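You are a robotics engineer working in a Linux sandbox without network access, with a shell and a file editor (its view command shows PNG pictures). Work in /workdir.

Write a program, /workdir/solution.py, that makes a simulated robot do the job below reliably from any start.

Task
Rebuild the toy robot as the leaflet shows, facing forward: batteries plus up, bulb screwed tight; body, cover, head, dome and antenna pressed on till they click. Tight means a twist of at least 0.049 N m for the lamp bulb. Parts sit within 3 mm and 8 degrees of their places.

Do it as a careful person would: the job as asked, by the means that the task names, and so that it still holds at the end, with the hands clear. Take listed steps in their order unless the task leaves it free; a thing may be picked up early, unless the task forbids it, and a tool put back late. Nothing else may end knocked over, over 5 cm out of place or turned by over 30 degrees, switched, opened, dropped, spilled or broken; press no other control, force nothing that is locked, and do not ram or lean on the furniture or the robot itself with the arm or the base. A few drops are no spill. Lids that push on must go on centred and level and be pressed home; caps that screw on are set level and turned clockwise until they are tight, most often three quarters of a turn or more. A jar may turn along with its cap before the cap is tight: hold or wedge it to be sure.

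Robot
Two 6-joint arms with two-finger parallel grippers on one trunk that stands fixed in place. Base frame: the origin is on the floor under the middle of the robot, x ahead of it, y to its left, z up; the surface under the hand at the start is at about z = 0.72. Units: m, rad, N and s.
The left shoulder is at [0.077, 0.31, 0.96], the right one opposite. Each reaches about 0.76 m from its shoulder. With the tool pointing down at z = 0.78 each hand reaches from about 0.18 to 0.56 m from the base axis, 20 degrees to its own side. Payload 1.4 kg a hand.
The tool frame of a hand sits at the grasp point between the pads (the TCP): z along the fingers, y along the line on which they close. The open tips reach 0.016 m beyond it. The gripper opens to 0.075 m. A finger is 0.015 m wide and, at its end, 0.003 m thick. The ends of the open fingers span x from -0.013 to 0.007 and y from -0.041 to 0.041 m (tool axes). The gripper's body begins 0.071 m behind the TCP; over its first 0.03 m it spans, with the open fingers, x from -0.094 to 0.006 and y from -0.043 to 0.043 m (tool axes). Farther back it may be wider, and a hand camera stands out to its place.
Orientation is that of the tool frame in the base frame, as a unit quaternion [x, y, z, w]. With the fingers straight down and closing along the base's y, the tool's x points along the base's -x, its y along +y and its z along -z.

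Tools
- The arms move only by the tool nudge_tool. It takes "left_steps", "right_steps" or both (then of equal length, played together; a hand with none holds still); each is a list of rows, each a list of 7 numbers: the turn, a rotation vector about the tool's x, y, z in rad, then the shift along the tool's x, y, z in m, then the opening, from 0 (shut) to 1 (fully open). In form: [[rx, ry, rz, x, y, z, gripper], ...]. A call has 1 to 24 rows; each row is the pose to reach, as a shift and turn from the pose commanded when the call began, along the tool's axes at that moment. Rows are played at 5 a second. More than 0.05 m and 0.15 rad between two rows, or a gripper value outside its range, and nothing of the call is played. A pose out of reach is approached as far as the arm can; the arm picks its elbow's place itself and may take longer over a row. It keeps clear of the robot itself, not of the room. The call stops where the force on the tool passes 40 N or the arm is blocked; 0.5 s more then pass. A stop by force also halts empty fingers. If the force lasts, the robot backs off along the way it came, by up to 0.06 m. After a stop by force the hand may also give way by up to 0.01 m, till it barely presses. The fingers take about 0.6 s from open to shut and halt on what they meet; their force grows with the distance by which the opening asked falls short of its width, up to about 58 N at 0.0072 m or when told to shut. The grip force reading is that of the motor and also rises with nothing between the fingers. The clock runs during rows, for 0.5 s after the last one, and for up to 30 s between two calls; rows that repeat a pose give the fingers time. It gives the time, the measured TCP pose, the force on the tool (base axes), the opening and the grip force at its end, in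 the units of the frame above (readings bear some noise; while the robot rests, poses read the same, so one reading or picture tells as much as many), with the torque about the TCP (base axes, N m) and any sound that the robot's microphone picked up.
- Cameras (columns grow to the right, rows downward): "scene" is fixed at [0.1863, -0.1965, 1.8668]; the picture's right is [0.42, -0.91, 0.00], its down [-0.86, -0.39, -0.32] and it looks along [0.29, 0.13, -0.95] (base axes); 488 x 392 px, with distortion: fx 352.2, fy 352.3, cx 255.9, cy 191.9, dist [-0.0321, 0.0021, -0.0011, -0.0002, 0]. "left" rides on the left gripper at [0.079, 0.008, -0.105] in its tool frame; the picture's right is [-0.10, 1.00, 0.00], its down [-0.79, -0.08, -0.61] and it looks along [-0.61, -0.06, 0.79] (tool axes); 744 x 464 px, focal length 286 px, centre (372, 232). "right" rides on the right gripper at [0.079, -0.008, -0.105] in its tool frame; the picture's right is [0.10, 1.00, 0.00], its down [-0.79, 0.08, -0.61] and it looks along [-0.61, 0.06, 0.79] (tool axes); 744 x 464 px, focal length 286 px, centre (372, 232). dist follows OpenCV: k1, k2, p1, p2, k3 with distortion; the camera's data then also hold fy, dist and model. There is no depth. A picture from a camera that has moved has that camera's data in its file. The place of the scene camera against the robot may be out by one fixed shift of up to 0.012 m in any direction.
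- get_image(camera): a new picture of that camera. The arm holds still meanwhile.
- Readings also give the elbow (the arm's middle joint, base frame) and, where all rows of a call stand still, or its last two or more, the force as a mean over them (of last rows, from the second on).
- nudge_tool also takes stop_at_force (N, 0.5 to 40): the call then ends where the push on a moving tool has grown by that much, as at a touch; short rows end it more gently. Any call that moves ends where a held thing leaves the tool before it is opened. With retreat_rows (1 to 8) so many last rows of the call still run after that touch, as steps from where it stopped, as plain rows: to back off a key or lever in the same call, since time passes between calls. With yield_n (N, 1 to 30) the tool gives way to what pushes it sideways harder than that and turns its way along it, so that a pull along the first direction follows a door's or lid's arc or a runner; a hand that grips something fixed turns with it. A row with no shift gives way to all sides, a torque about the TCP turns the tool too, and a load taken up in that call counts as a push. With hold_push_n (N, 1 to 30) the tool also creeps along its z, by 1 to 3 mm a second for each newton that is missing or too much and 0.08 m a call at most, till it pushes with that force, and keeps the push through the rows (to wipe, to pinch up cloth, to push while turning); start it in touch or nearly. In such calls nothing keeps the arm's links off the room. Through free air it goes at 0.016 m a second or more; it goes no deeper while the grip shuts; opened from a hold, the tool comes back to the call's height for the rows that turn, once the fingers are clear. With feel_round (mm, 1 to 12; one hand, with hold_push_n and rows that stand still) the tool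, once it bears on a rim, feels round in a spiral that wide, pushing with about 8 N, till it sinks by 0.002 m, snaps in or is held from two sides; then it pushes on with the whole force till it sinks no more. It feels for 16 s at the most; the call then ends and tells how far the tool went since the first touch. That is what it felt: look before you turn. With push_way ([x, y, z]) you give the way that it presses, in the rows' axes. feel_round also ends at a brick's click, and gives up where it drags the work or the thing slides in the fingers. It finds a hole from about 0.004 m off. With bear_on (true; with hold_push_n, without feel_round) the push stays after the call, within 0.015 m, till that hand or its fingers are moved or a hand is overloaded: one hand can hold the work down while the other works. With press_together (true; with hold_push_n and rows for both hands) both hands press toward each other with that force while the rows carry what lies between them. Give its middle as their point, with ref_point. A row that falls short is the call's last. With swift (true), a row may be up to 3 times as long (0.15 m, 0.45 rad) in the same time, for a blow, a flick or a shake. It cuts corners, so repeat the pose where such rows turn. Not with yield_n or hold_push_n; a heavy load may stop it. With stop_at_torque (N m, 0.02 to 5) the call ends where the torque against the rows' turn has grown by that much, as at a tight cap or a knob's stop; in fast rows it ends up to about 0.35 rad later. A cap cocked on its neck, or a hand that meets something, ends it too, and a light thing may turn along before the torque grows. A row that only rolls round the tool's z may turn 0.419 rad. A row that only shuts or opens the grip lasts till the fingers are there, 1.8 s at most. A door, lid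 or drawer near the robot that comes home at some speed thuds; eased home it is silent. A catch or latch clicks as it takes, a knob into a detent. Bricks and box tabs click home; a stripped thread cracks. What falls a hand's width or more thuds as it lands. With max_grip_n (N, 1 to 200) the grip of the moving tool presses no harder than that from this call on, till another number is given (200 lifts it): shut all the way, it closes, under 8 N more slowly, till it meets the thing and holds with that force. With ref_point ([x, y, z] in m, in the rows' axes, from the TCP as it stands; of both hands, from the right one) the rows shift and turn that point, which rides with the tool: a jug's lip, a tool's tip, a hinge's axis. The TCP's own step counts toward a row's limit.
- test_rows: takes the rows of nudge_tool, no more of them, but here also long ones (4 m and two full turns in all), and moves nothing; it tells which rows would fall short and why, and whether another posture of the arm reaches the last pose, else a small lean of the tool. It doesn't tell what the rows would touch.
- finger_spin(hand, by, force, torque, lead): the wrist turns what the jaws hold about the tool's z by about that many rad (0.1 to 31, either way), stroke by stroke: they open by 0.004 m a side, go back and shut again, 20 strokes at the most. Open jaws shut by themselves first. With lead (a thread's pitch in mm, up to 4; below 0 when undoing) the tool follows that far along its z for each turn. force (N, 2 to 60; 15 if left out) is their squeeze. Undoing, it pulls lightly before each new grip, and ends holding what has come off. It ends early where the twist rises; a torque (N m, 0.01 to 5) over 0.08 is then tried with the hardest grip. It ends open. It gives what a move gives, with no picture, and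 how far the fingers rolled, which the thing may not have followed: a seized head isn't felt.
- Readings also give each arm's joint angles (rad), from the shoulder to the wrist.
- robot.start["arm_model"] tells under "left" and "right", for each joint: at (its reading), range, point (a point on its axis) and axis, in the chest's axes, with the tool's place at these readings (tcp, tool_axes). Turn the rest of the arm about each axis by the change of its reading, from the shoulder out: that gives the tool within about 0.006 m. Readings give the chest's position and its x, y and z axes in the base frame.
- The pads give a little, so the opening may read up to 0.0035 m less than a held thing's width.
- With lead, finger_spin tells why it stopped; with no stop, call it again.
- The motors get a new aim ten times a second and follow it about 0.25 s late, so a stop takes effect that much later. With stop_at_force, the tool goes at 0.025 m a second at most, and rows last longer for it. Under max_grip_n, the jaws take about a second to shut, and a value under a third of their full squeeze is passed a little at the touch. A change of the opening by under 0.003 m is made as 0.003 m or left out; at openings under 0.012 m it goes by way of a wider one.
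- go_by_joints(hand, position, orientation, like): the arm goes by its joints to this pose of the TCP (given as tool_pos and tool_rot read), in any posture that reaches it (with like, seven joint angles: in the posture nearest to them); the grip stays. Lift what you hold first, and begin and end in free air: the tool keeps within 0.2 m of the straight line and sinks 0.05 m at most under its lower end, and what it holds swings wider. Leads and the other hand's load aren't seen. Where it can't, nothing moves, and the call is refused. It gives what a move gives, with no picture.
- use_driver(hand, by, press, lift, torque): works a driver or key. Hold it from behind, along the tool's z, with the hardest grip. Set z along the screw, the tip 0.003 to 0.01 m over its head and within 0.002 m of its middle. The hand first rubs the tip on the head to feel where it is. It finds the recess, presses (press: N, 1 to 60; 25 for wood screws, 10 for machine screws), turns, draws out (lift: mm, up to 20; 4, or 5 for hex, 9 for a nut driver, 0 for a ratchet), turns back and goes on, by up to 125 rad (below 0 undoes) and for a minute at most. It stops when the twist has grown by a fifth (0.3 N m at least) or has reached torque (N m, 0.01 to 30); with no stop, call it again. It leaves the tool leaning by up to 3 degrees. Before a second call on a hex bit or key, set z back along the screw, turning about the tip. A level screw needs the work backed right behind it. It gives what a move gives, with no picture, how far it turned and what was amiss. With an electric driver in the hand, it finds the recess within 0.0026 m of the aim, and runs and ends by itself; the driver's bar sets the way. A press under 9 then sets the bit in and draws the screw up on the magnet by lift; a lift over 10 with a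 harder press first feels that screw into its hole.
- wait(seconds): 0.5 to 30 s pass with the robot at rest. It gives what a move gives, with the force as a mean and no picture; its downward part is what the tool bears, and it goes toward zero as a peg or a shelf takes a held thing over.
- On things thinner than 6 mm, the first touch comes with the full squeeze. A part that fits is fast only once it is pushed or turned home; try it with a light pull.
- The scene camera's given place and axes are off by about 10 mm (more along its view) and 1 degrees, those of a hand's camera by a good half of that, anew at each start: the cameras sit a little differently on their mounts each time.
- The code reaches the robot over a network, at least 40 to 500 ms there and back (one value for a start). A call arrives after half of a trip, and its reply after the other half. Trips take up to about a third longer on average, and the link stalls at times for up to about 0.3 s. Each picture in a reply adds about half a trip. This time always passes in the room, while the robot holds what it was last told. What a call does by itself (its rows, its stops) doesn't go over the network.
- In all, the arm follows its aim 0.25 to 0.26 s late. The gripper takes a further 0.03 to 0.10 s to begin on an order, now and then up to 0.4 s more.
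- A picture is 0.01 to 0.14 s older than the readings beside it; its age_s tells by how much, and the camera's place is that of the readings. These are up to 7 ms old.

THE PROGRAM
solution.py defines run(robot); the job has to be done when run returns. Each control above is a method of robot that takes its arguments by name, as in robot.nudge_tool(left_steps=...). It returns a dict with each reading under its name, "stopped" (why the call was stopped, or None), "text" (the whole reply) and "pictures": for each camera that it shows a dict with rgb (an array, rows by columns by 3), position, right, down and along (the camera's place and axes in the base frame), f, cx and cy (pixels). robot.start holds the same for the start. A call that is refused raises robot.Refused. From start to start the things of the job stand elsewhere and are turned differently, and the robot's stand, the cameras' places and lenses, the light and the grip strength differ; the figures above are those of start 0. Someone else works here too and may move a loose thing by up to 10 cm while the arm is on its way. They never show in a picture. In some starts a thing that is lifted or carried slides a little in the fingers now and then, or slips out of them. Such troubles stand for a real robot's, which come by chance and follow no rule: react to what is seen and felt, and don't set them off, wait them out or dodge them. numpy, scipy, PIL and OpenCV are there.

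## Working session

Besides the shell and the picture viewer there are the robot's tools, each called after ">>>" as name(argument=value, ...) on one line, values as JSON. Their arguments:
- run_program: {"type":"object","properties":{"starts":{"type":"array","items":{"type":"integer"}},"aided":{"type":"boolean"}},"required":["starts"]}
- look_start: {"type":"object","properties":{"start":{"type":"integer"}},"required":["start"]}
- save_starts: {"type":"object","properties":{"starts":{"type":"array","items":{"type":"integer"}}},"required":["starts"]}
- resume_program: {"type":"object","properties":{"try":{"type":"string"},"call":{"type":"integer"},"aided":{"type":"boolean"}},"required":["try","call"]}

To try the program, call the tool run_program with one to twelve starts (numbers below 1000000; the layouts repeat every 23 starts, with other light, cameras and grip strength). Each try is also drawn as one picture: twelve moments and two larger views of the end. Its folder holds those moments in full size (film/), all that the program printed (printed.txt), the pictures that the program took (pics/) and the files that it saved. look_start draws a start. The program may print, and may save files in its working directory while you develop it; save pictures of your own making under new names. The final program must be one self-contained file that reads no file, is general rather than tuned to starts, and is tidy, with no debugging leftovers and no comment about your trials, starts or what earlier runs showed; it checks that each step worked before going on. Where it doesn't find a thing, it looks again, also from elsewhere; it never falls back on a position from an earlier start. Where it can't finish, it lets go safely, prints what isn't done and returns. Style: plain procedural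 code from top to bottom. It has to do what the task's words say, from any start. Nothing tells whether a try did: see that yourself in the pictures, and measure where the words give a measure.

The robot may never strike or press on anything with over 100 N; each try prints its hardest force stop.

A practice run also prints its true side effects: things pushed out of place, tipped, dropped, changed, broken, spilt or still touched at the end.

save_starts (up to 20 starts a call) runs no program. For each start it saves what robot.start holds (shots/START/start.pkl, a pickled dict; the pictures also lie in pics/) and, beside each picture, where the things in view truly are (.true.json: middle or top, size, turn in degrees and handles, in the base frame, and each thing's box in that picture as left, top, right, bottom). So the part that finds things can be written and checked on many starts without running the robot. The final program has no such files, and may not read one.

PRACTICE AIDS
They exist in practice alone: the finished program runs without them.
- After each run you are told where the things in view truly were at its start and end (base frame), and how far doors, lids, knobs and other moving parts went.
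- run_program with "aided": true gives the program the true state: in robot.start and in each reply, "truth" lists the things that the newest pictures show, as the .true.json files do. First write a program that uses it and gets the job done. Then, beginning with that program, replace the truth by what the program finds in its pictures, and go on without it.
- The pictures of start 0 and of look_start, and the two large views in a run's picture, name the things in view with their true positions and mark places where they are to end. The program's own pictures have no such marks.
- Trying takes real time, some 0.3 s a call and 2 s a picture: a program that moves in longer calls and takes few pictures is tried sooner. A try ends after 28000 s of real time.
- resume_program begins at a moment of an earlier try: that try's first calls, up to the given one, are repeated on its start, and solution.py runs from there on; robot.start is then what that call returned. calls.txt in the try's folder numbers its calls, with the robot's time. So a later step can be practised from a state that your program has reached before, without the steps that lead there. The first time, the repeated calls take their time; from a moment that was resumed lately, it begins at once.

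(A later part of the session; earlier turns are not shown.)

View /workdir/tmp/m.png

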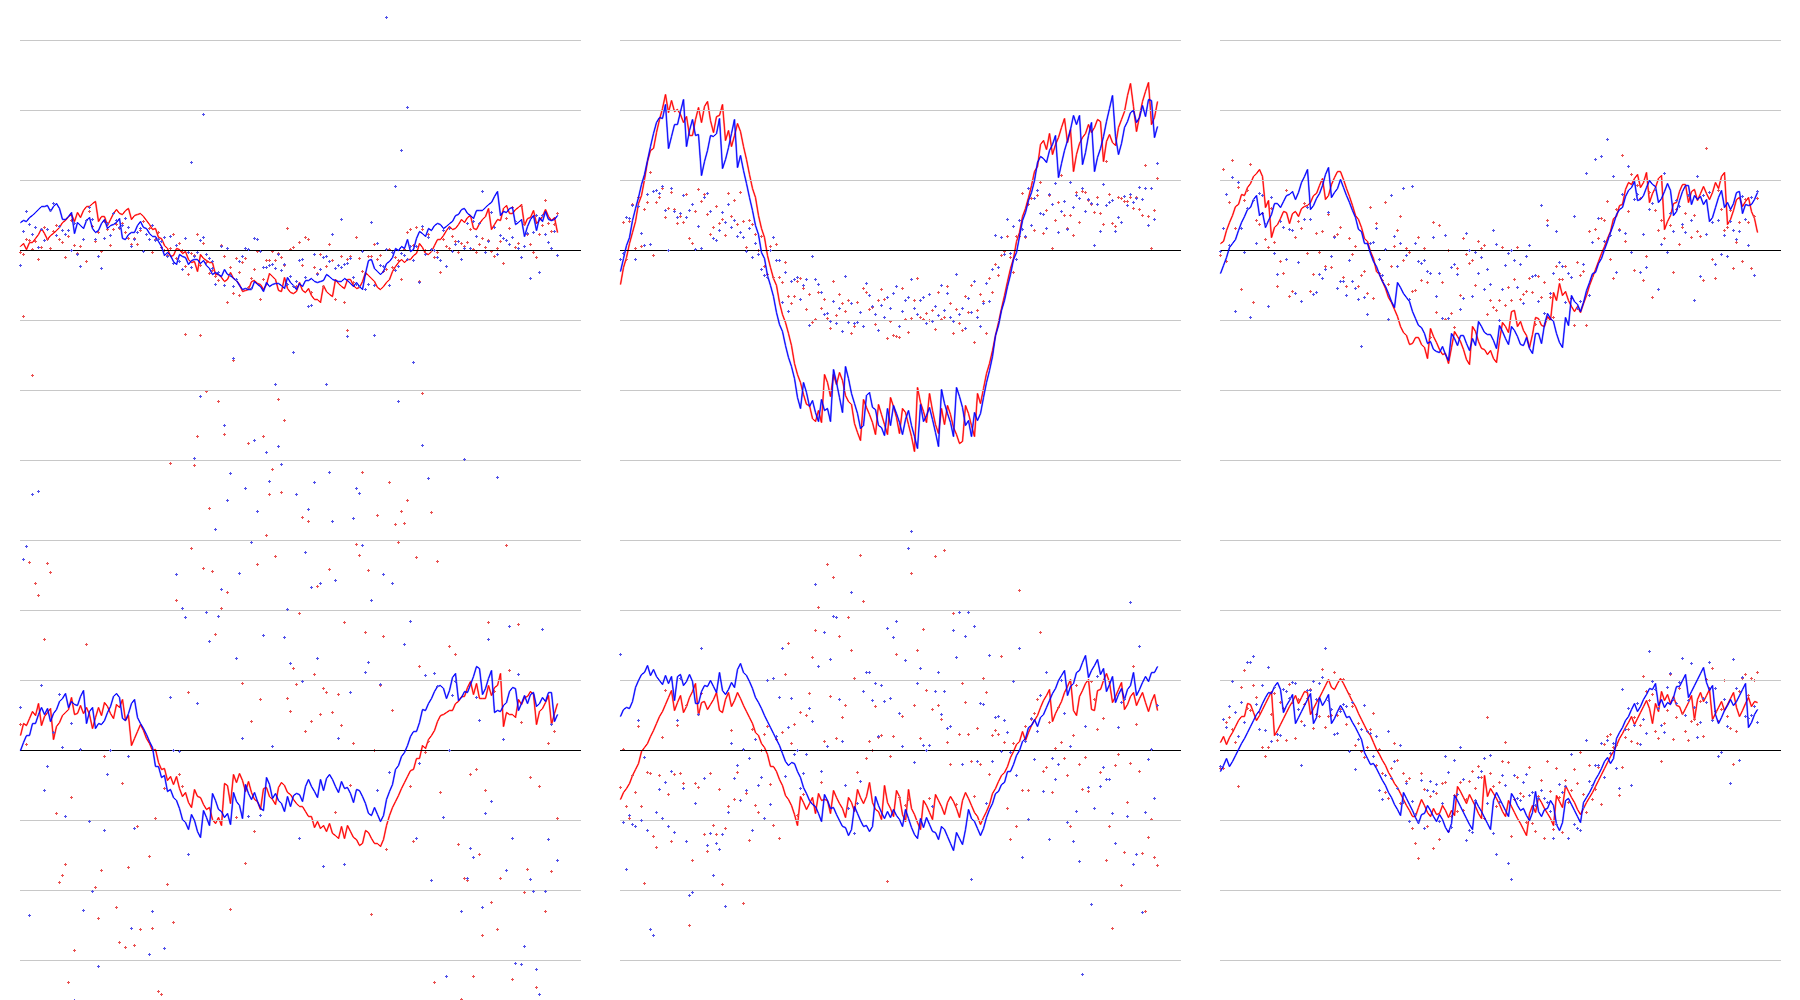

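```bash
cd /workdir; ls; wc -l src/*
```

```text
__pycache__
build.py
dev
pics
runs
shots
solution.py
src
start0
tmp
  174 src/a_geometry.py
  178 src/b_shapes.py
  202 src/c_vision.py
  165 src/d_world.py
  128 src/e_room.py
  150 src/f_motion.py
  336 src/g_sight.py
  154 src/h_plan.py
  212 src/i_skills.py
   76 src/j_run.py
 1775 total
```

```bash
cd /workdir; cat src/f_motion.py; cat dev/t_joint.py
```

```text
# ---------------------------------------------------------------- Moving soft arms

SLIDING = np.array([4.5, 21, 12, 10, 10, 9]) * 1e-3      # how far a moving joint trails its aim
STICKING = np.array([9, 26, 18, 15, 15, 13]) * 1e-3      # how far the aim must lead before a joint breaks loose
CREEPING = np.array([0.07, 0.016, 0.03, 0.05, 0.05, 0.08])  # the share of a smaller lead that it makes up in a second
STIFFNESS = np.array([80, 80, 80, 10, 10, 10.0])
ROW_TIME = 0.2


def play(hand, aims, opening=None, **options):
    """Plays joint aims as rows, and gives the replies' text. After a stop the arm is eased where it stands."""
    arm, text = arms[hand], ''
    arm['opening'] = arm['opening'] if opening is None else min(opening, 75 * MM)
    aims, rows = np.clip(aims, LOWEST - [0, 0, 0.1, 0, 0, 0], HIGHEST), []
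    for a, b in zip([arm['aim'], *aims], aims):
        step = inv(forward(hand, a)) @ forward(hand, b)
        rows += list(np.linspace(a, b, int(max(np.linalg.norm(step[:3, 3]) / 0.044, angle_of(step) / 0.135)) + 2)[1:])
    for first in range(0, len(rows), 24):
        steps = inv(forward(hand, arm['aim'])) @ forward(hand, np.array(rows[first:first + 24]))
        steps = [untwist(step).tolist() + [float(np.clip(arm['opening'] / (75 * MM), 0, 1))] for step in steps]
        reply = now['robot'].nudge_tool(**{hand + '_steps': steps}, **options)
        take_in(reply)
        arm['aim'], text = rows[first + len(steps) - 1], text + reply['text']
        if reply['stopped']:
            ease(hand)
            raise RuntimeError(f'the {hand} arm was stopped ({reply["stopped"]})')
    return text


def ease(hand):
    """Sets the arm's aim to where it stands."""
    arm = arms[hand]
    arm['aim'] = np.clip(arm['q'] + arm['bias'], LOWEST - [0, 0, 0.1, 0, 0, 0], HIGHEST)
    T = forward(hand, arm['aim'])
    try:
        take_in(now['robot'].go_by_joints(hand=hand, position=T[:3, 3].tolist(), orientation=Rotation.from_matrix(T[:3, :3]).as_quat().tolist()))
    except now['robot'].Refused:
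        print(f'The {hand} arm could not be eased.')


def follow(hand, way, opening=None, **options):
    """Leads the joints along a way by as much as they trail, and leaves them unstrained at its end."""
    arm = arms[hand]
    steps = np.diff([arm['q'], *way], axis=0)
    sense = np.tanh(np.diff([arm['q'], *way], axis=0) / 0.0007)
    aims = way + SLIDING * sense + arm['bias']
    text = play(hand, [*aims, aims[-1], aims[-1], way[-1] + arm['bias']], opening, **options)
    slid = np.abs(steps[-4:].sum(0)) > 0.015
    arm['bias'] = arm['bias'] + 0.2 * slid * np.clip(way[-1] - arm['q'], -0.008, 0.008)
    return text


def glide(hand, T, pace=0.008, opening=None, **options):
    """Moves the tool in a straight line, by so much a row."""
    start = where(hand)
    change = untwist(inv(start) @ T)
    count = int(max(np.linalg.norm(change[3:]), 0.1 * np.linalg.norm(change[:3])) / pace) + 2
    way = joints_for(hand, np.array([start @ twist(change * (k + 1) / count) for k in range(count)]))
    if leeway(way).min() < -0.02:
        raise RuntimeError(f'a pose is out of the {hand} arm\'s reach')
    return follow(hand, way, opening, **options)


def go(hand, goal, opening=None):
    """Takes the arm to these joint angles by a clear way, slowly where that is narrow. The other arm makes room if it must."""
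    if opening is not None and abs(opening - arms[hand]['opening']) > 2 * MM:
        set_jaws(hand, opening)
    found = find_way(hand, goal)
    if found is None and travel_of(arms[OTHER[hand]]['q'], home(OTHER[hand])) > 0.03 and travel_of(goal, home(hand)) > 0:
        go(OTHER[hand], home(OTHER[hand]))
        found = find_way(hand, goal)
    if found is None:
        raise RuntimeError(f'the {hand} arm has no clear way')
    way = np.vstack([arms[hand]['q'], found[0]])
    pace = np.minimum(np.clip(1.4 * found[1], 0.01, 0.04), 0.007 + 0.7 * travel_of(way[1:], goal))
    rows = np.r_[0, np.cumsum(travel_of(way[1:], way[:-1]) / pace)]
    times = np.linspace(0, rows[-1], int(rows[-1]) + 2)[1:]
    follow(hand, np.array([np.interp(times, rows, joint) for joint in way.T]).T)
    if np.abs(arms[hand]['q'] - goal).max() > 0.06:
        ease(hand)
        raise RuntimeError(f'the {hand} arm fell short')


def home(hand):
    return backward(hand, shift([0.29, 0.4 * SIDE[hand], 0.97]) @ DOWN)


def set_jaws(hand, opening, **options):
    return play(hand, [arms[hand]['aim']], opening, **options)


def relax(hand):
    """Takes the strain off the joints where they stand."""
    return play(hand, np.linspace(arms[hand]['aim'], arms[hand]['q'] + arms[hand]['bias'], 4)[1:])


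def point_rates(hand, point):
    """How each joint turns the tool and shifts one of its points, in the room's axes."""
    q = arms[hand]['q']
    return adjoint(inv(pose(where(hand)[:3, :3].T, point))) @ jacobian(hand, q + joint_error(hand, q))


def miss_of(hand, T, point):
    """The turn and the shift of one of the tool's points that are still to be made, in the room's axes."""
    tool = where(hand)
    return np.r_[untwist(T @ inv(tool))[:3], apply(T, point) - apply(tool, point)]


def creep(hand, T, point, degrees, millimetres):
    """Brings the tool and one of its points this near to a pose, with leads too small to make the joints jump."""
    arm, weight = arms[hand], 1 / np.sqrt(np.diag(spread(degrees, millimetres)))
    for _ in range(7):
        miss = weight * miss_of(hand, T, point)
        if np.linalg.norm(miss) < 1:
            return
        rates = weight[:, None] * point_rates(hand, point)
        for count in (5, 9, 15, 23):
            most = 0.75 * STICKING * CREEPING * count * ROW_TIME
            step = most * lsq_linear(np.vstack([rates * most, 0.05 * np.eye(6)]), np.r_[miss, np.zeros(6)], (-1, 1)).x
            if np.linalg.norm(rates @ step - miss) < 0.4:
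                break
        aims = arm['q'] + arm['bias'] + step / (CREEPING * count * ROW_TIME) + np.linspace(0 * step, step, count)
        play(hand, [*aims, arm['q'] + arm['bias'] + step])


def bring(hand, T, point, degrees, millimetres):
    """The same from farther off."""
    for _ in range(2):
        miss = miss_of(hand, T, point)
        if np.linalg.norm(miss[3:]) > max(3.5 * MM, np.max(millimetres) * MM) or np.linalg.norm(miss[:3]) > max(2, np.max(degrees)) * DEG:
            glide(hand, T, 0.005)
    creep(hand, T, point, degrees, millimetres)


def dip(hand, point, depth):
    """Lowers or raises a point of the tool by the shoulder alone. The other joints stick, so it keeps its line."""
    arm, only = arms[hand], np.eye(6)[1]
    step = -depth / point_rates(hand, point)[5, 1]
    lead = arm['q'] + arm['bias'] + only * np.sign(step) * SLIDING
    return play(hand, [lead + only * step * share for share in (0, 0.2, 0.4, 0.6, 0.8, 1, 1, 1)])


def press(hand, point, force):
    """Bears straight down with a point of the tool, each joint leading by as much as it will give."""
    arm = arms[hand]
    lead = -force * point_rates(hand, point)[5] / STIFFNESS
    aim = arm['q'] + arm['bias'] + lead + SLIDING * np.tanh(lead / 0.03)
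    return play(hand, [*np.linspace(arm['aim'], aim, 6)[1:], aim, aim])
exec(compile(open('/workdir/dev/full.py').read(),'/workdir/dev/full.py','exec'))
import pickle,os
def run(robot):
    begin(robot);mode=int(os.getcwd().split('start')[-1])%4;R=[];rng=np.random.default_rng(0)
    for h in SIDE: go(h,backward(h,shift([0.33,0.14*SIDE[h],0.9])@turn(2,-0.6*SIDE[h])@DOWN))
    def both(A,tag):
        k={h+'_steps':[untwist(inv(forward(h,arms[h]['aim']))@forward(h,a)).tolist()+[1] for a in A[h]] for h in SIDE}
        q0={h:arms[h]['q'] for h in SIDE}
        try: r=robot.nudge_tool(**k);take_in(r)
        except robot.Refused: return
        for h in SIDE:
            arms[h]['aim']=A[h][-1];R.append((tag,h,np.array(A[h]),q0[h],arms[h]['q'],r[h+'_ft_force'],r[h+'_wrist_torque'],r['t'],r[h+'_tool_pos']))
    Q={h:arms[h]['aim'].copy() for h in SIDE};F=np.array([6,23,-13,-11,11,10])*1e-3
    if mode==0:
        for k in [*range(0,40),*range(40,-40,-1),*range(-40,20)]: both({h:[Q[h]+F*k/12] for h in SIDE},'stair')
    if mode==1:
        for k in range(130):
            a={h:rng.choice([-1,1],6)*rng.uniform(0.8,2.4,6)*F for h in SIDE}
            both({h:[arms[h]['q']+a[h],arms[h]['q']] for h in SIDE},'pulse')
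    if mode==2:
        for k in range(45):
            T={h:Q[h]+rng.normal(0,0.006,6) for h in SIDE};n=[1,2,1][k%3];amp=[np.linspace(2.4,0.6,10),np.linspace(2.2,0.7,8),np.linspace(2.4,0.8,20)][k%3]
            both({h:[T[h]+F*a*(-1)**i for i,a in enumerate(amp) for _ in range(n)]+[T[h]] for h in SIDE},f'dither{k%3}')
    if mode==3:
        for k in range(45):
            T={h:Q[h]+rng.normal(0,0.004,6) for h in SIDE};n=[2,5,12][k%3]
            both({h:[T[h]-F-0.025*np.sign(F)]*3+[T[h]+F-np.sign(F)*0.025*(1-(i+1)/n) for i in range(n)]+[T[h]+F]*2+[T[h]] for h in SIDE},f'stroke{n}')
    pickle.dump(R,open('joint.pkl','wb'))
```

```bash
cd /workdir; cat src/a_geometry.py src/b_shapes.py
```

```text
"""Rebuilds the toy robot from its leaflet with two soft arms and their hand cameras.

The parts are found by fitting their shapes to the pictures. One filter holds their places together with the
errors of the arms and cameras. Each part is picked up, regripped on the table if need be, lined up over its
seat under both cameras, put in and checked.
"""
import functools
import itertools

import cv2
import numpy as np
from scipy.optimize import lsq_linear
from scipy.sparse.csgraph import dijkstra
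from scipy.spatial import ConvexHull
from scipy.spatial.distance import cdist
from scipy.spatial.transform import Rotation

MM, DEG = 0.001, np.pi / 180
TABLE = 0.72
SIDE = {'left': 1.0, 'right': -1.0}
OTHER = {'left': 'right', 'right': 'left'}


# ---------------------------------------------------------------- Poses (4 x 4) and twists (turn, then shift)

def unit(v):
    return v / (np.linalg.norm(v, axis=-1, keepdims=True) + 1e-12)


def shift(v):
    v = np.asarray(v, float)
    T = np.tile(np.eye(4), v.shape[:-1] + (1, 1))
    T[..., :3, 3] = v
    return T


def rise(height):
    return shift(np.multiply.outer(height, [0, 0, 1.0]))


def turn(axis, angle):
    T = np.tile(np.eye(4), np.shape(angle) + (1, 1))
    i, j = (axis + 1) % 3, (axis + 2) % 3
    T[..., i, i] = T[..., j, j] = np.cos(angle)
    T[..., j, i] = np.sin(angle)
    T[..., i, j] = -T[..., j, i]
    return T


def pose(R, p):
    T = shift(p)
    T[..., :3, :3] = R[..., :3, :3]
    return T


def inv(T):
    R = np.swapaxes(T[..., :3, :3], -1, -2)
    return pose(R, -(R @ T[..., :3, 3:])[..., 0])


def apply(T, points):
    return points @ T[:3, :3].T + T[:3, 3]


def skew(v):
    return np.array([[0, -v[2], v[1]], [v[2], 0, -v[0]], [-v[1], v[0], 0]])


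def twist(d):
    return pose(cv2.Rodrigues(np.array(d[:3], float))[0], d[3:])


def untwist(T):
    R = T[:3, :3]
    sine = np.array([R[2, 1] - R[1, 2], R[0, 2] - R[2, 0], R[1, 0] - R[0, 1]]) / 2
    return np.r_[sine if np.trace(R) > 2.9999 else cv2.Rodrigues(R.copy())[0][:, 0], T[:3, 3]]


def angle_of(T):
    return np.arccos(np.clip((T[..., 0, 0] + T[..., 1, 1] + T[..., 2, 2] - 1) / 2, -1, 1))


def adjoint(T):
    A = np.zeros((6, 6))
    A[:3, :3] = A[3:, 3:] = T[:3, :3]
    A[3:, :3] = skew(T[:3, 3]) @ T[:3, :3]
    return A


def spread(degrees, millimetres):
    """The covariance of a twist."""
    return np.diag(np.r_[np.ones(3) * degrees * DEG, np.ones(3) * millimetres * MM] ** 2)


def spread_about(T, point, degrees, millimetres):
    """The same for a body at T that turns about one of its points, with the figures given along the room's axes."""
    A = adjoint(pose(T[:3, :3].T, point))
    return A @ spread(degrees, millimetres) @ A.T


# ---------------------------------------------------------------- The arms' joints

LINKS = [((0, 0, 0), 2, 1, 0), ((0.02, 0, 0), 1, 1, 0), ((0, 0, 0.264), 1, 1, -90), ((0.245, 0, 0.06), 1, 1, -90),
         ((0, 0, -0.074), 0, -1, 0), ((0, 0, 0), 2, -1, 0)]  # offset, axis, sense, degrees at a reading of nought
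DOWN = np.diag([-1.0, 1, -1, 1])
WRIST_TO_TOOL = np.array([0.044, 0, 0.1663])
LOWEST = np.array([-2.4, -1.536, 0.5, -1.536, -1.536, -2.059])
HIGHEST = np.array([2.4, 2.059, 3.054, 1.536, 1.536, 2.059])


def shoulder(hand):
    return np.array([0.06, 0.3 * SIDE[hand], 0.96])


def link_poses(hand, q):
    """The poses of the six links and of the tool, for joint angles of shape (..., 6)."""
    frames = [shift(shoulder(hand))]
    for i, (offset, axis, sense, nought) in enumerate(LINKS):
        frames.append(frames[-1] @ shift(offset) @ turn(axis, sense * q[..., i] + nought * DEG))
    return frames[1:] + [frames[-1] @ DOWN @ shift(WRIST_TO_TOOL)]


def forward(hand, q):
    return link_poses(hand, q)[6]


def jacobian(hand, q):
    """The twist of the tool, in its own axes, for each joint's turn."""
    frames = link_poses(hand, q)
    back = inv(frames[6])
    return np.array([sense * adjoint(back @ F)[:, axis] for F, (_, axis, sense, _) in zip(frames, LINKS)]).T


def backward(hand, T):
    """The joint angles for tool poses. Out of reach, the elbow comes out straight, which is beyond its range."""
    upper, fore, kink, wrist = 0.264, np.hypot(0.245, 0.06), np.arctan2(0.06, 0.245), 0.074
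    x, y, z = np.moveaxis(T[..., :3, 3] - T[..., :3, :3] @ WRIST_TO_TOOL - shoulder(hand), -1, 0)
    swing = np.arctan2(y, x)
    R = turn(2, -swing) @ T
    pitch = np.arctan2(-R[..., 0, 2], -R[..., 2, 2])
    side = -np.arcsin(np.clip(R[..., 1, 2], -1, 1))
    R = turn(0, side) @ turn(1, -pitch) @ R
    out, up = np.hypot(x, y) - 0.02 + wrist * np.sin(pitch), z + wrist * np.cos(pitch)
    cosine = (out ** 2 + up ** 2 - upper ** 2 - fore ** 2) / (2 * upper * fore)
    bend = np.arccos(np.clip(cosine, -1, 1))
    lean = np.arctan2(out, up) - np.arctan2(fore * np.sin(bend), upper + fore * np.cos(bend))
    return np.stack([swing, lean, bend + kink, pitch + np.pi - lean - bend - kink, side, np.arctan2(R[..., 0, 1], R[..., 1, 1])], -1)


def leeway(q):
    """How far (rad) the joints keep from their ends; below 0 is out of reach."""
    return np.minimum(q - LOWEST, HIGHEST - q).min(-1)


def own_weight(q):
    """About the torque (N m) that the arm's weight puts on each joint."""
    frames = link_poses('left', q)
    weights = [(14, 1, (0, 0, 0.17)), (12, 2, (0.16, 0, 0.05)), (4, 4, (0, 0, 0)), (7, 5, (0, 0, -0.07))]
    torque = np.zeros(q.shape)
    for weight, link, middle in weights:
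        point = (frames[link] @ np.r_[middle, 1])[..., :3]
        for i in range(1, link + 1):
            axis, arm = LINKS[i][2] * frames[i][..., :3, LINKS[i][1]], point - frames[i][..., :3, 3]
            torque[..., i] += weight * (axis[..., 1] * arm[..., 0] - axis[..., 0] * arm[..., 1])
    return torque


def read_joints(hand, reply):
    """The joint angles of a reply, sharpened by its finer reading of the tool's position."""
    a, s = reply[hand + '_joint angles'], -SIDE[hand]
    q = np.array([s * a[0], a[1], a[3], a[4], s * (a[5] - np.pi / 2), s * a[6]])
    J = jacobian(hand, q)[3:]
    miss = apply(inv(forward(hand, q)), np.array(reply[hand + '_tool_pos']))
    return q + J.T @ np.linalg.solve(J @ J.T + 0.003 * np.eye(3), miss)


# ---------------------------------------------------------------- Shapes, made of convex pieces (sizes in mm)

COLOURS = ['any', 'grey', 'dark', 'red', 'teal', 'orange', 'yellow', 'green', 'cream', 'steel', 'glass', 'stripe']
BOTH = (-1, 1)


def solid(points, colour, **more):
    return dict(points=np.array(points, float) * MM, colour=colour, **more)


def block(x, y, z, colour, rounded=0.0, bevel=None, **more):
    """A box given by its spans, with rounded edges, or with a bevel (width, height) at its top or, below 0, its foot."""
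    low, high = np.sort([x, y, z], 1).T.astype(float)
    signs = np.array(list(itertools.product(BOTH, repeat=3)))
    points = (low + high) / 2 + signs * ((high - low) / 2 - rounded)
    if rounded:
        ways = unit(np.array([w for w in itertools.product((0, 1, 2.5), repeat=3) if max(w) == 2.5]))
        points = (points[:, None] + rounded * signs[:, None] * ways).reshape(-1, 3)
    if bevel:
        end = signs[:, 2] * bevel[1] > 0
        points = np.vstack([points[~end], points[end] - [0, 0, bevel[1]], points[end] - signs[end] * [bevel[0], bevel[0], 0]])
    return solid(points, colour, smooth=rounded > 0, **more)


def lathe(profile, colour, at=(0, 0, 0), axis=2, **more):
    """A turned piece from pairs of radius and height."""
    n = 32 if max(r for r, _ in profile) > 10 else 20
    a = np.arange(n) * 2 * np.pi / n
    ring = np.c_[np.cos(a), np.sin(a)] * (1 + 3.3 / n ** 2)
    points = np.vstack([np.c_[r * ring, np.full(n, h)] for r, h in profile])
    return solid(np.roll(points, axis + 1, 1) + at, colour, round=axis == 2, **more)


def rod(radius, low, high, colour, **more):
    return lathe([(radius, low), (radius, high)], colour, **more)


def mark(axis, side, at, size, colour):
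    """Paint, or the mouth of a hole, on a face: a rectangle (two sizes) or a disc (a radius)."""
    a = np.arange(20) * np.pi / 10
    flat = np.array([(-1, -1), (1, -1), (1, 1), (-1, 1)]) * size / 2 if np.ndim(size) else size * np.c_[np.cos(a), np.sin(a)]
    return dict(ring=(np.insert(flat, axis, 0, 1) + at) * MM, normal=np.eye(3)[axis] * side, colour=colour)


def part_pieces():
    """The pieces of each kind of thing. The origin is under its middle, and its front is toward -y."""
    base = [block((-40, 40), (-49.5, 49.5), (6, 30), 'teal', 3)]
    leg = [block((-13, 13), (-15, 15), (0, 50), 'grey')]
    body = [block((-39, 39), (-26.3, 26), (0, 70), 'red'), mark(1, 1, (0, 26, 42), (30, 20), 'any') | dict(faint=True)]
    cover = [block((-39, 39), (-26, 26), (0, 20), 'teal'), block((-6, 6), (-6, 6), (20, 30), 'steel', bevel=(1.5, 2))]
    cover += [mark(1, -1, (x, -26.6, 7.9), 3.7, 'yellow') for x in (-14, 0, 14)]
    head = [block((-25, 25), (-22, 22), (0, 40), 'grey'), rod(16.4, 40, 43, 'red', hollow=True), mark(2, 1, (0, 0, 43), 12.6, 'grey'),
            mark(2, 1, (0, 0, 40), (8.6, 8.6), 'any'), mark(2, -1, (0, 0, 0), (12.5, 12.5), 'any'), mark(1, -1, (0, -22, 10.5), (23.6, 8.4), 'any')]
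    panel = [block((-25, 25), (-2, 2), (0, 61), 'cream'), mark(1, -1, (0, -2, 21), (35.4, 5.4), 'any')]
    for s in BOTH:
        base += [block((s * 40, s * 59.5), (-58, 58), (0, 26.7), 'dark', 7), block((s * 16, s * 24), (-4, 4), (30, 94), 'steel', bevel=(2.2, 3.6)),
                 mark(1, -1, (s * 24, -50.5, 17.7), 6.2, 'yellow')] + [mark(0, s, (s * 60, y, 14), 8, 'steel') for y in (-40, -13.4, 13.4, 40)]
        leg += [mark(2, s, (0, 0, 25 + s * 25), (8.5, 8.5), 'any')]
        for z in (17, 25, 33):
            leg += [mark(1, s, (0, s * 15, z), (26, 2.7), 'stripe')] + [mark(0, s, (s * 13, y, z), (7, 2.7), 'stripe') for y in (-11.5, 11.5)]
        body += [block((s * 31, s * 37.5), (-17.5, 17.5), (70, 75), 'grey', bevel=(1.2, 2.5)),
                 mark(2, 1, (s * 18, 4.3, 70), (15.3, 15.3), 'any'), mark(2, -1, (s * 20, 0, 0), (8.5, 8.5), 'any')]
        cover += [block((s * 39, s * 63), (-12, 12), (4, 20), 'teal'), mark(2, 1, (s * 51, 0, 20), (8.4, 8.4), 'any')]
        head += [rod(6.7, s * 25, s * 28, 'red', at=(0, 0, 21.3), axis=0), mark(1, -1, (s * 9.8, -22, 26.7), 6.6, 'yellow')]
        panel += [mark(1, -1, (s * 9.2, -2, 35.8), 7, 'grey')]
    arm = [block((-10, 30), (-9, 9), (64, 76), 'grey', 3.5), rod(7.4, 18, 64, 'grey', at=(21, 0, 0)), block((16, 26), (-13, 13), (0, 16), 'red', 2)]
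    arm += [rod(7.7, z, z + 2.7, 'stripe', at=(21, 0, 0), hollow=True) for z in (29, 36.3, 43.6)]
    ball = np.linspace(0.2, np.pi - 0.2, 9)
    foam = block((-100, 100), (-95, 95), (0, 16), 'grey')
    return dict(
        base=base, leg=leg, body=body, cover=cover, head=head, panel=panel, arm=arm,
        battery=[rod(7.1, 0, 34, 'green'), rod(7.1, 34, 48, 'steel'), rod(2.7, 48, 49, 'steel')],
        bulb=[rod(4, 0, 8, 'any'), lathe([(5.5, 8), (7.3, 12), (7.3, 24), (4, 29)], 'orange')],
        dome=[lathe([(20, 0), (20, 24), (14, 30)], 'glass', smooth=True), rod(7, 30, 39, 'red')]
        + [mark(2, -1, (0, 0, 0), radius, 'glass') for radius in (17, 19.9)],
        antenna=[rod(2, 0, 8, 'steel'), rod(5.3, 8, 19, 'steel'), rod(1.7, 19, 37, 'steel'), lathe(list(zip(6 * np.sin(ball), 42 - 6 * np.cos(ball))), 'red')],
        tray=[foam] + [mark(2, 1, (x, -65, 16), (16, 16), 'any') for x in (-70, -20)],
        rack=[foam] + [block((x - 11, x + 11), (54, 76), (16, 85), 'grey') for x in (-75, 30)],
        shop=[block((40, 470), (174, 300), (0, 40), 'any'), block((40, 470), (195, 330), (40, 260), 'any'), block((315, 480), (-80, 100), (0, 55), 'any')])


# Cuts through a finger from its tip back: z, then x, inner y and outer y on the camera's side and on the far side.
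FINGER = np.array([(15, 5.8, 0.1, 3, -7.1, 0.1, 3), (-9.5, 5, 1.75, 7.45, -29, 0.9, 5.45), (-51, 5.3, 4.3, 24.5, -58, 2.2, 18.5),
                   (-70, 6, 4.3, 25, -94, 2.2, 20)])


def finger_pieces(opening, count=3):
    cuts = [[(x, y, z) for x, inner, outer in np.reshape(sides, (2, 3)) for y in (inner, outer)] for z, *sides in FINGER]
    return [solid((np.array(a + b) + [0, opening / 2, 0]) * [1, s, 1], 'dark', smooth=True) for s in BOTH for a, b in zip(cuts[:count], cuts[1:])]


def points_along(a, b, step):
    n = max(1, round(np.linalg.norm(b - a) / step))
    return a + (b - a) * ((np.arange(n) + 0.5) / n)[:, None], np.linalg.norm(b - a) / n / step


def hull_of(piece):
    """The piece's hull, its distinct planes, and the plane of each of the hull's triangles."""
    hull = ConvexHull(piece['points'])
    _, first, face = np.unique(np.round(hull.equations * [1, 1, 1, 20], 4) + 0.0, axis=0, return_index=True, return_inverse=True)
    return hull, hull.equations[first], face.ravel()


def screens_of(pieces):
    """What hides the view: planes and corners of the pieces, and balls round them."""
    pieces = [p for p in pieces if 'points' in p and not p.get('hollow')]
    middles = np.array([p['points'].mean(0) for p in pieces])
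    return dict(planes=[hull_of(p)[1] for p in pieces], corners=[p['points'] for p in pieces], middles=middles,
                radii=np.array([np.linalg.norm(p['points'] - m, axis=1).max() for p, m in zip(pieces, middles)]))


def prism_of(piece):
    """The upright box or cylinder round a piece: middle, half sizes and the radius by which its plan is grown."""
    low, high = piece['points'].min(0), piece['points'].max(0)
    radius = (high - low)[0] / 2 * bool(piece.get('round'))
    return np.r_[(low + high) / 2, (high - low) / 2 - [radius, radius, 0], radius]


def buried(screens, points, depth):
    return np.any([(points @ planes[:, :3].T + planes[:, 3]).max(1) < -depth for planes in screens['planes']], 0)


def build(pieces, step=2 * MM, grain=3 * MM):
    """A model: edge points (place, way, the two faces' normals, sharp, weight) and skin points (place, normal, colour)."""
    chance = np.random.default_rng(0)
    solids, marks = [p for p in pieces if 'points' in p], [p for p in pieces if 'ring' in p]
    edges, skin = [], []
    for piece in solids:
        hull, planes, face = hull_of(piece)
        for i, corners in enumerate(hull.simplices):
            normal = planes[face[i], :3]
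            for k, j in enumerate(hull.neighbors[i]):
                next_normal = planes[face[j], :3]
                if j > i and normal @ next_normal < 0.9995:
                    a, b = hull.points[np.delete(corners, k)]
                    points, weight = points_along(a, b, step)
                    sharp = normal @ next_normal < 0.75 and not piece.get('smooth')
                    edges += [[*p, *unit(b - a), *normal, *next_normal, sharp, weight] for p in points]
            a, b, c = hull.points[corners]
            count = int(np.linalg.norm(skew(b - a) @ (c - a)) / 2 / grain ** 2 + chance.random())
            skin += [[*p, *normal, COLOURS.index(piece['colour'])] for p in chance.dirichlet([1, 1, 1], count) @ hull.points[corners]]
    skin = np.array(skin)
    for piece in marks:
        ring, normal = piece['ring'], piece['normal']
        for a, b in zip(ring, np.roll(ring, -1, 0)):
            points, weight = points_along(a, b, step)
            edges += [[*p, *unit(b - a), *normal, *normal, True, weight] for p in points if not piece.get('faint')]
        inward = np.cross(np.roll(ring, -1, 0) - ring, normal)
        inward *= np.sign(inward[0] @ (ring.mean(0) - ring[0]))
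        on = (np.abs((skin[:, :3] - ring[0]) @ normal) < 1.1 * MM) & (skin[:, 3:6] @ normal > 0.9)
        skin[on & (skin[:, :3] @ inward.T > (ring * inward).sum(1)).all(1), 6] = COLOURS.index(piece['colour'])
    edges, screens = np.array(edges, float), screens_of(pieces)
    skin = skin[~buried(screens, skin[:, :3] + 0.4 * MM * skin[:, 3:6], 0)]
    corners = np.vstack([piece['points'] for piece in solids])
    corners = corners[ConvexHull(corners).vertices]
    middle = (corners.min(0) + corners.max(0)) / 2
    return dict(edges=edges[~buried(screens, edges[:, :3], 0.15 * MM)], skin=chance.permutation(skin), screens=screens, corners=corners,
                prisms=np.array([prism_of(piece) for piece in solids]), middle=middle, radius=np.linalg.norm(corners - middle, axis=1).max())


@functools.cache
def model_of(kind):
    return build(part_pieces()[kind], *dict(tray=(4 * MM, 8 * MM), rack=(4 * MM, 8 * MM), shop=(0.1, 0.05)).get(kind, ()))


@functools.cache
def gripper_screens(opening):
    body = [block((-94, 6), (-48, 48), (-92, -62), 'dark'), rod(30, -200, -92, 'dark', at=(-44, 0, 0))]
    return screens_of(finger_pieces(opening) + body)


def finger_model(opening):
    """The fingers' outline as the hand's own camera sees it."""
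    model = build(finger_pieces(opening, 2))
    x, z = model['edges'][:, 0] / MM, model['edges'][:, 2] / MM
    return model | dict(edges=model['edges'][(z > -50) & (x > -40) & (np.abs(z - FINGER[1, 0]) > 0.01)])
```

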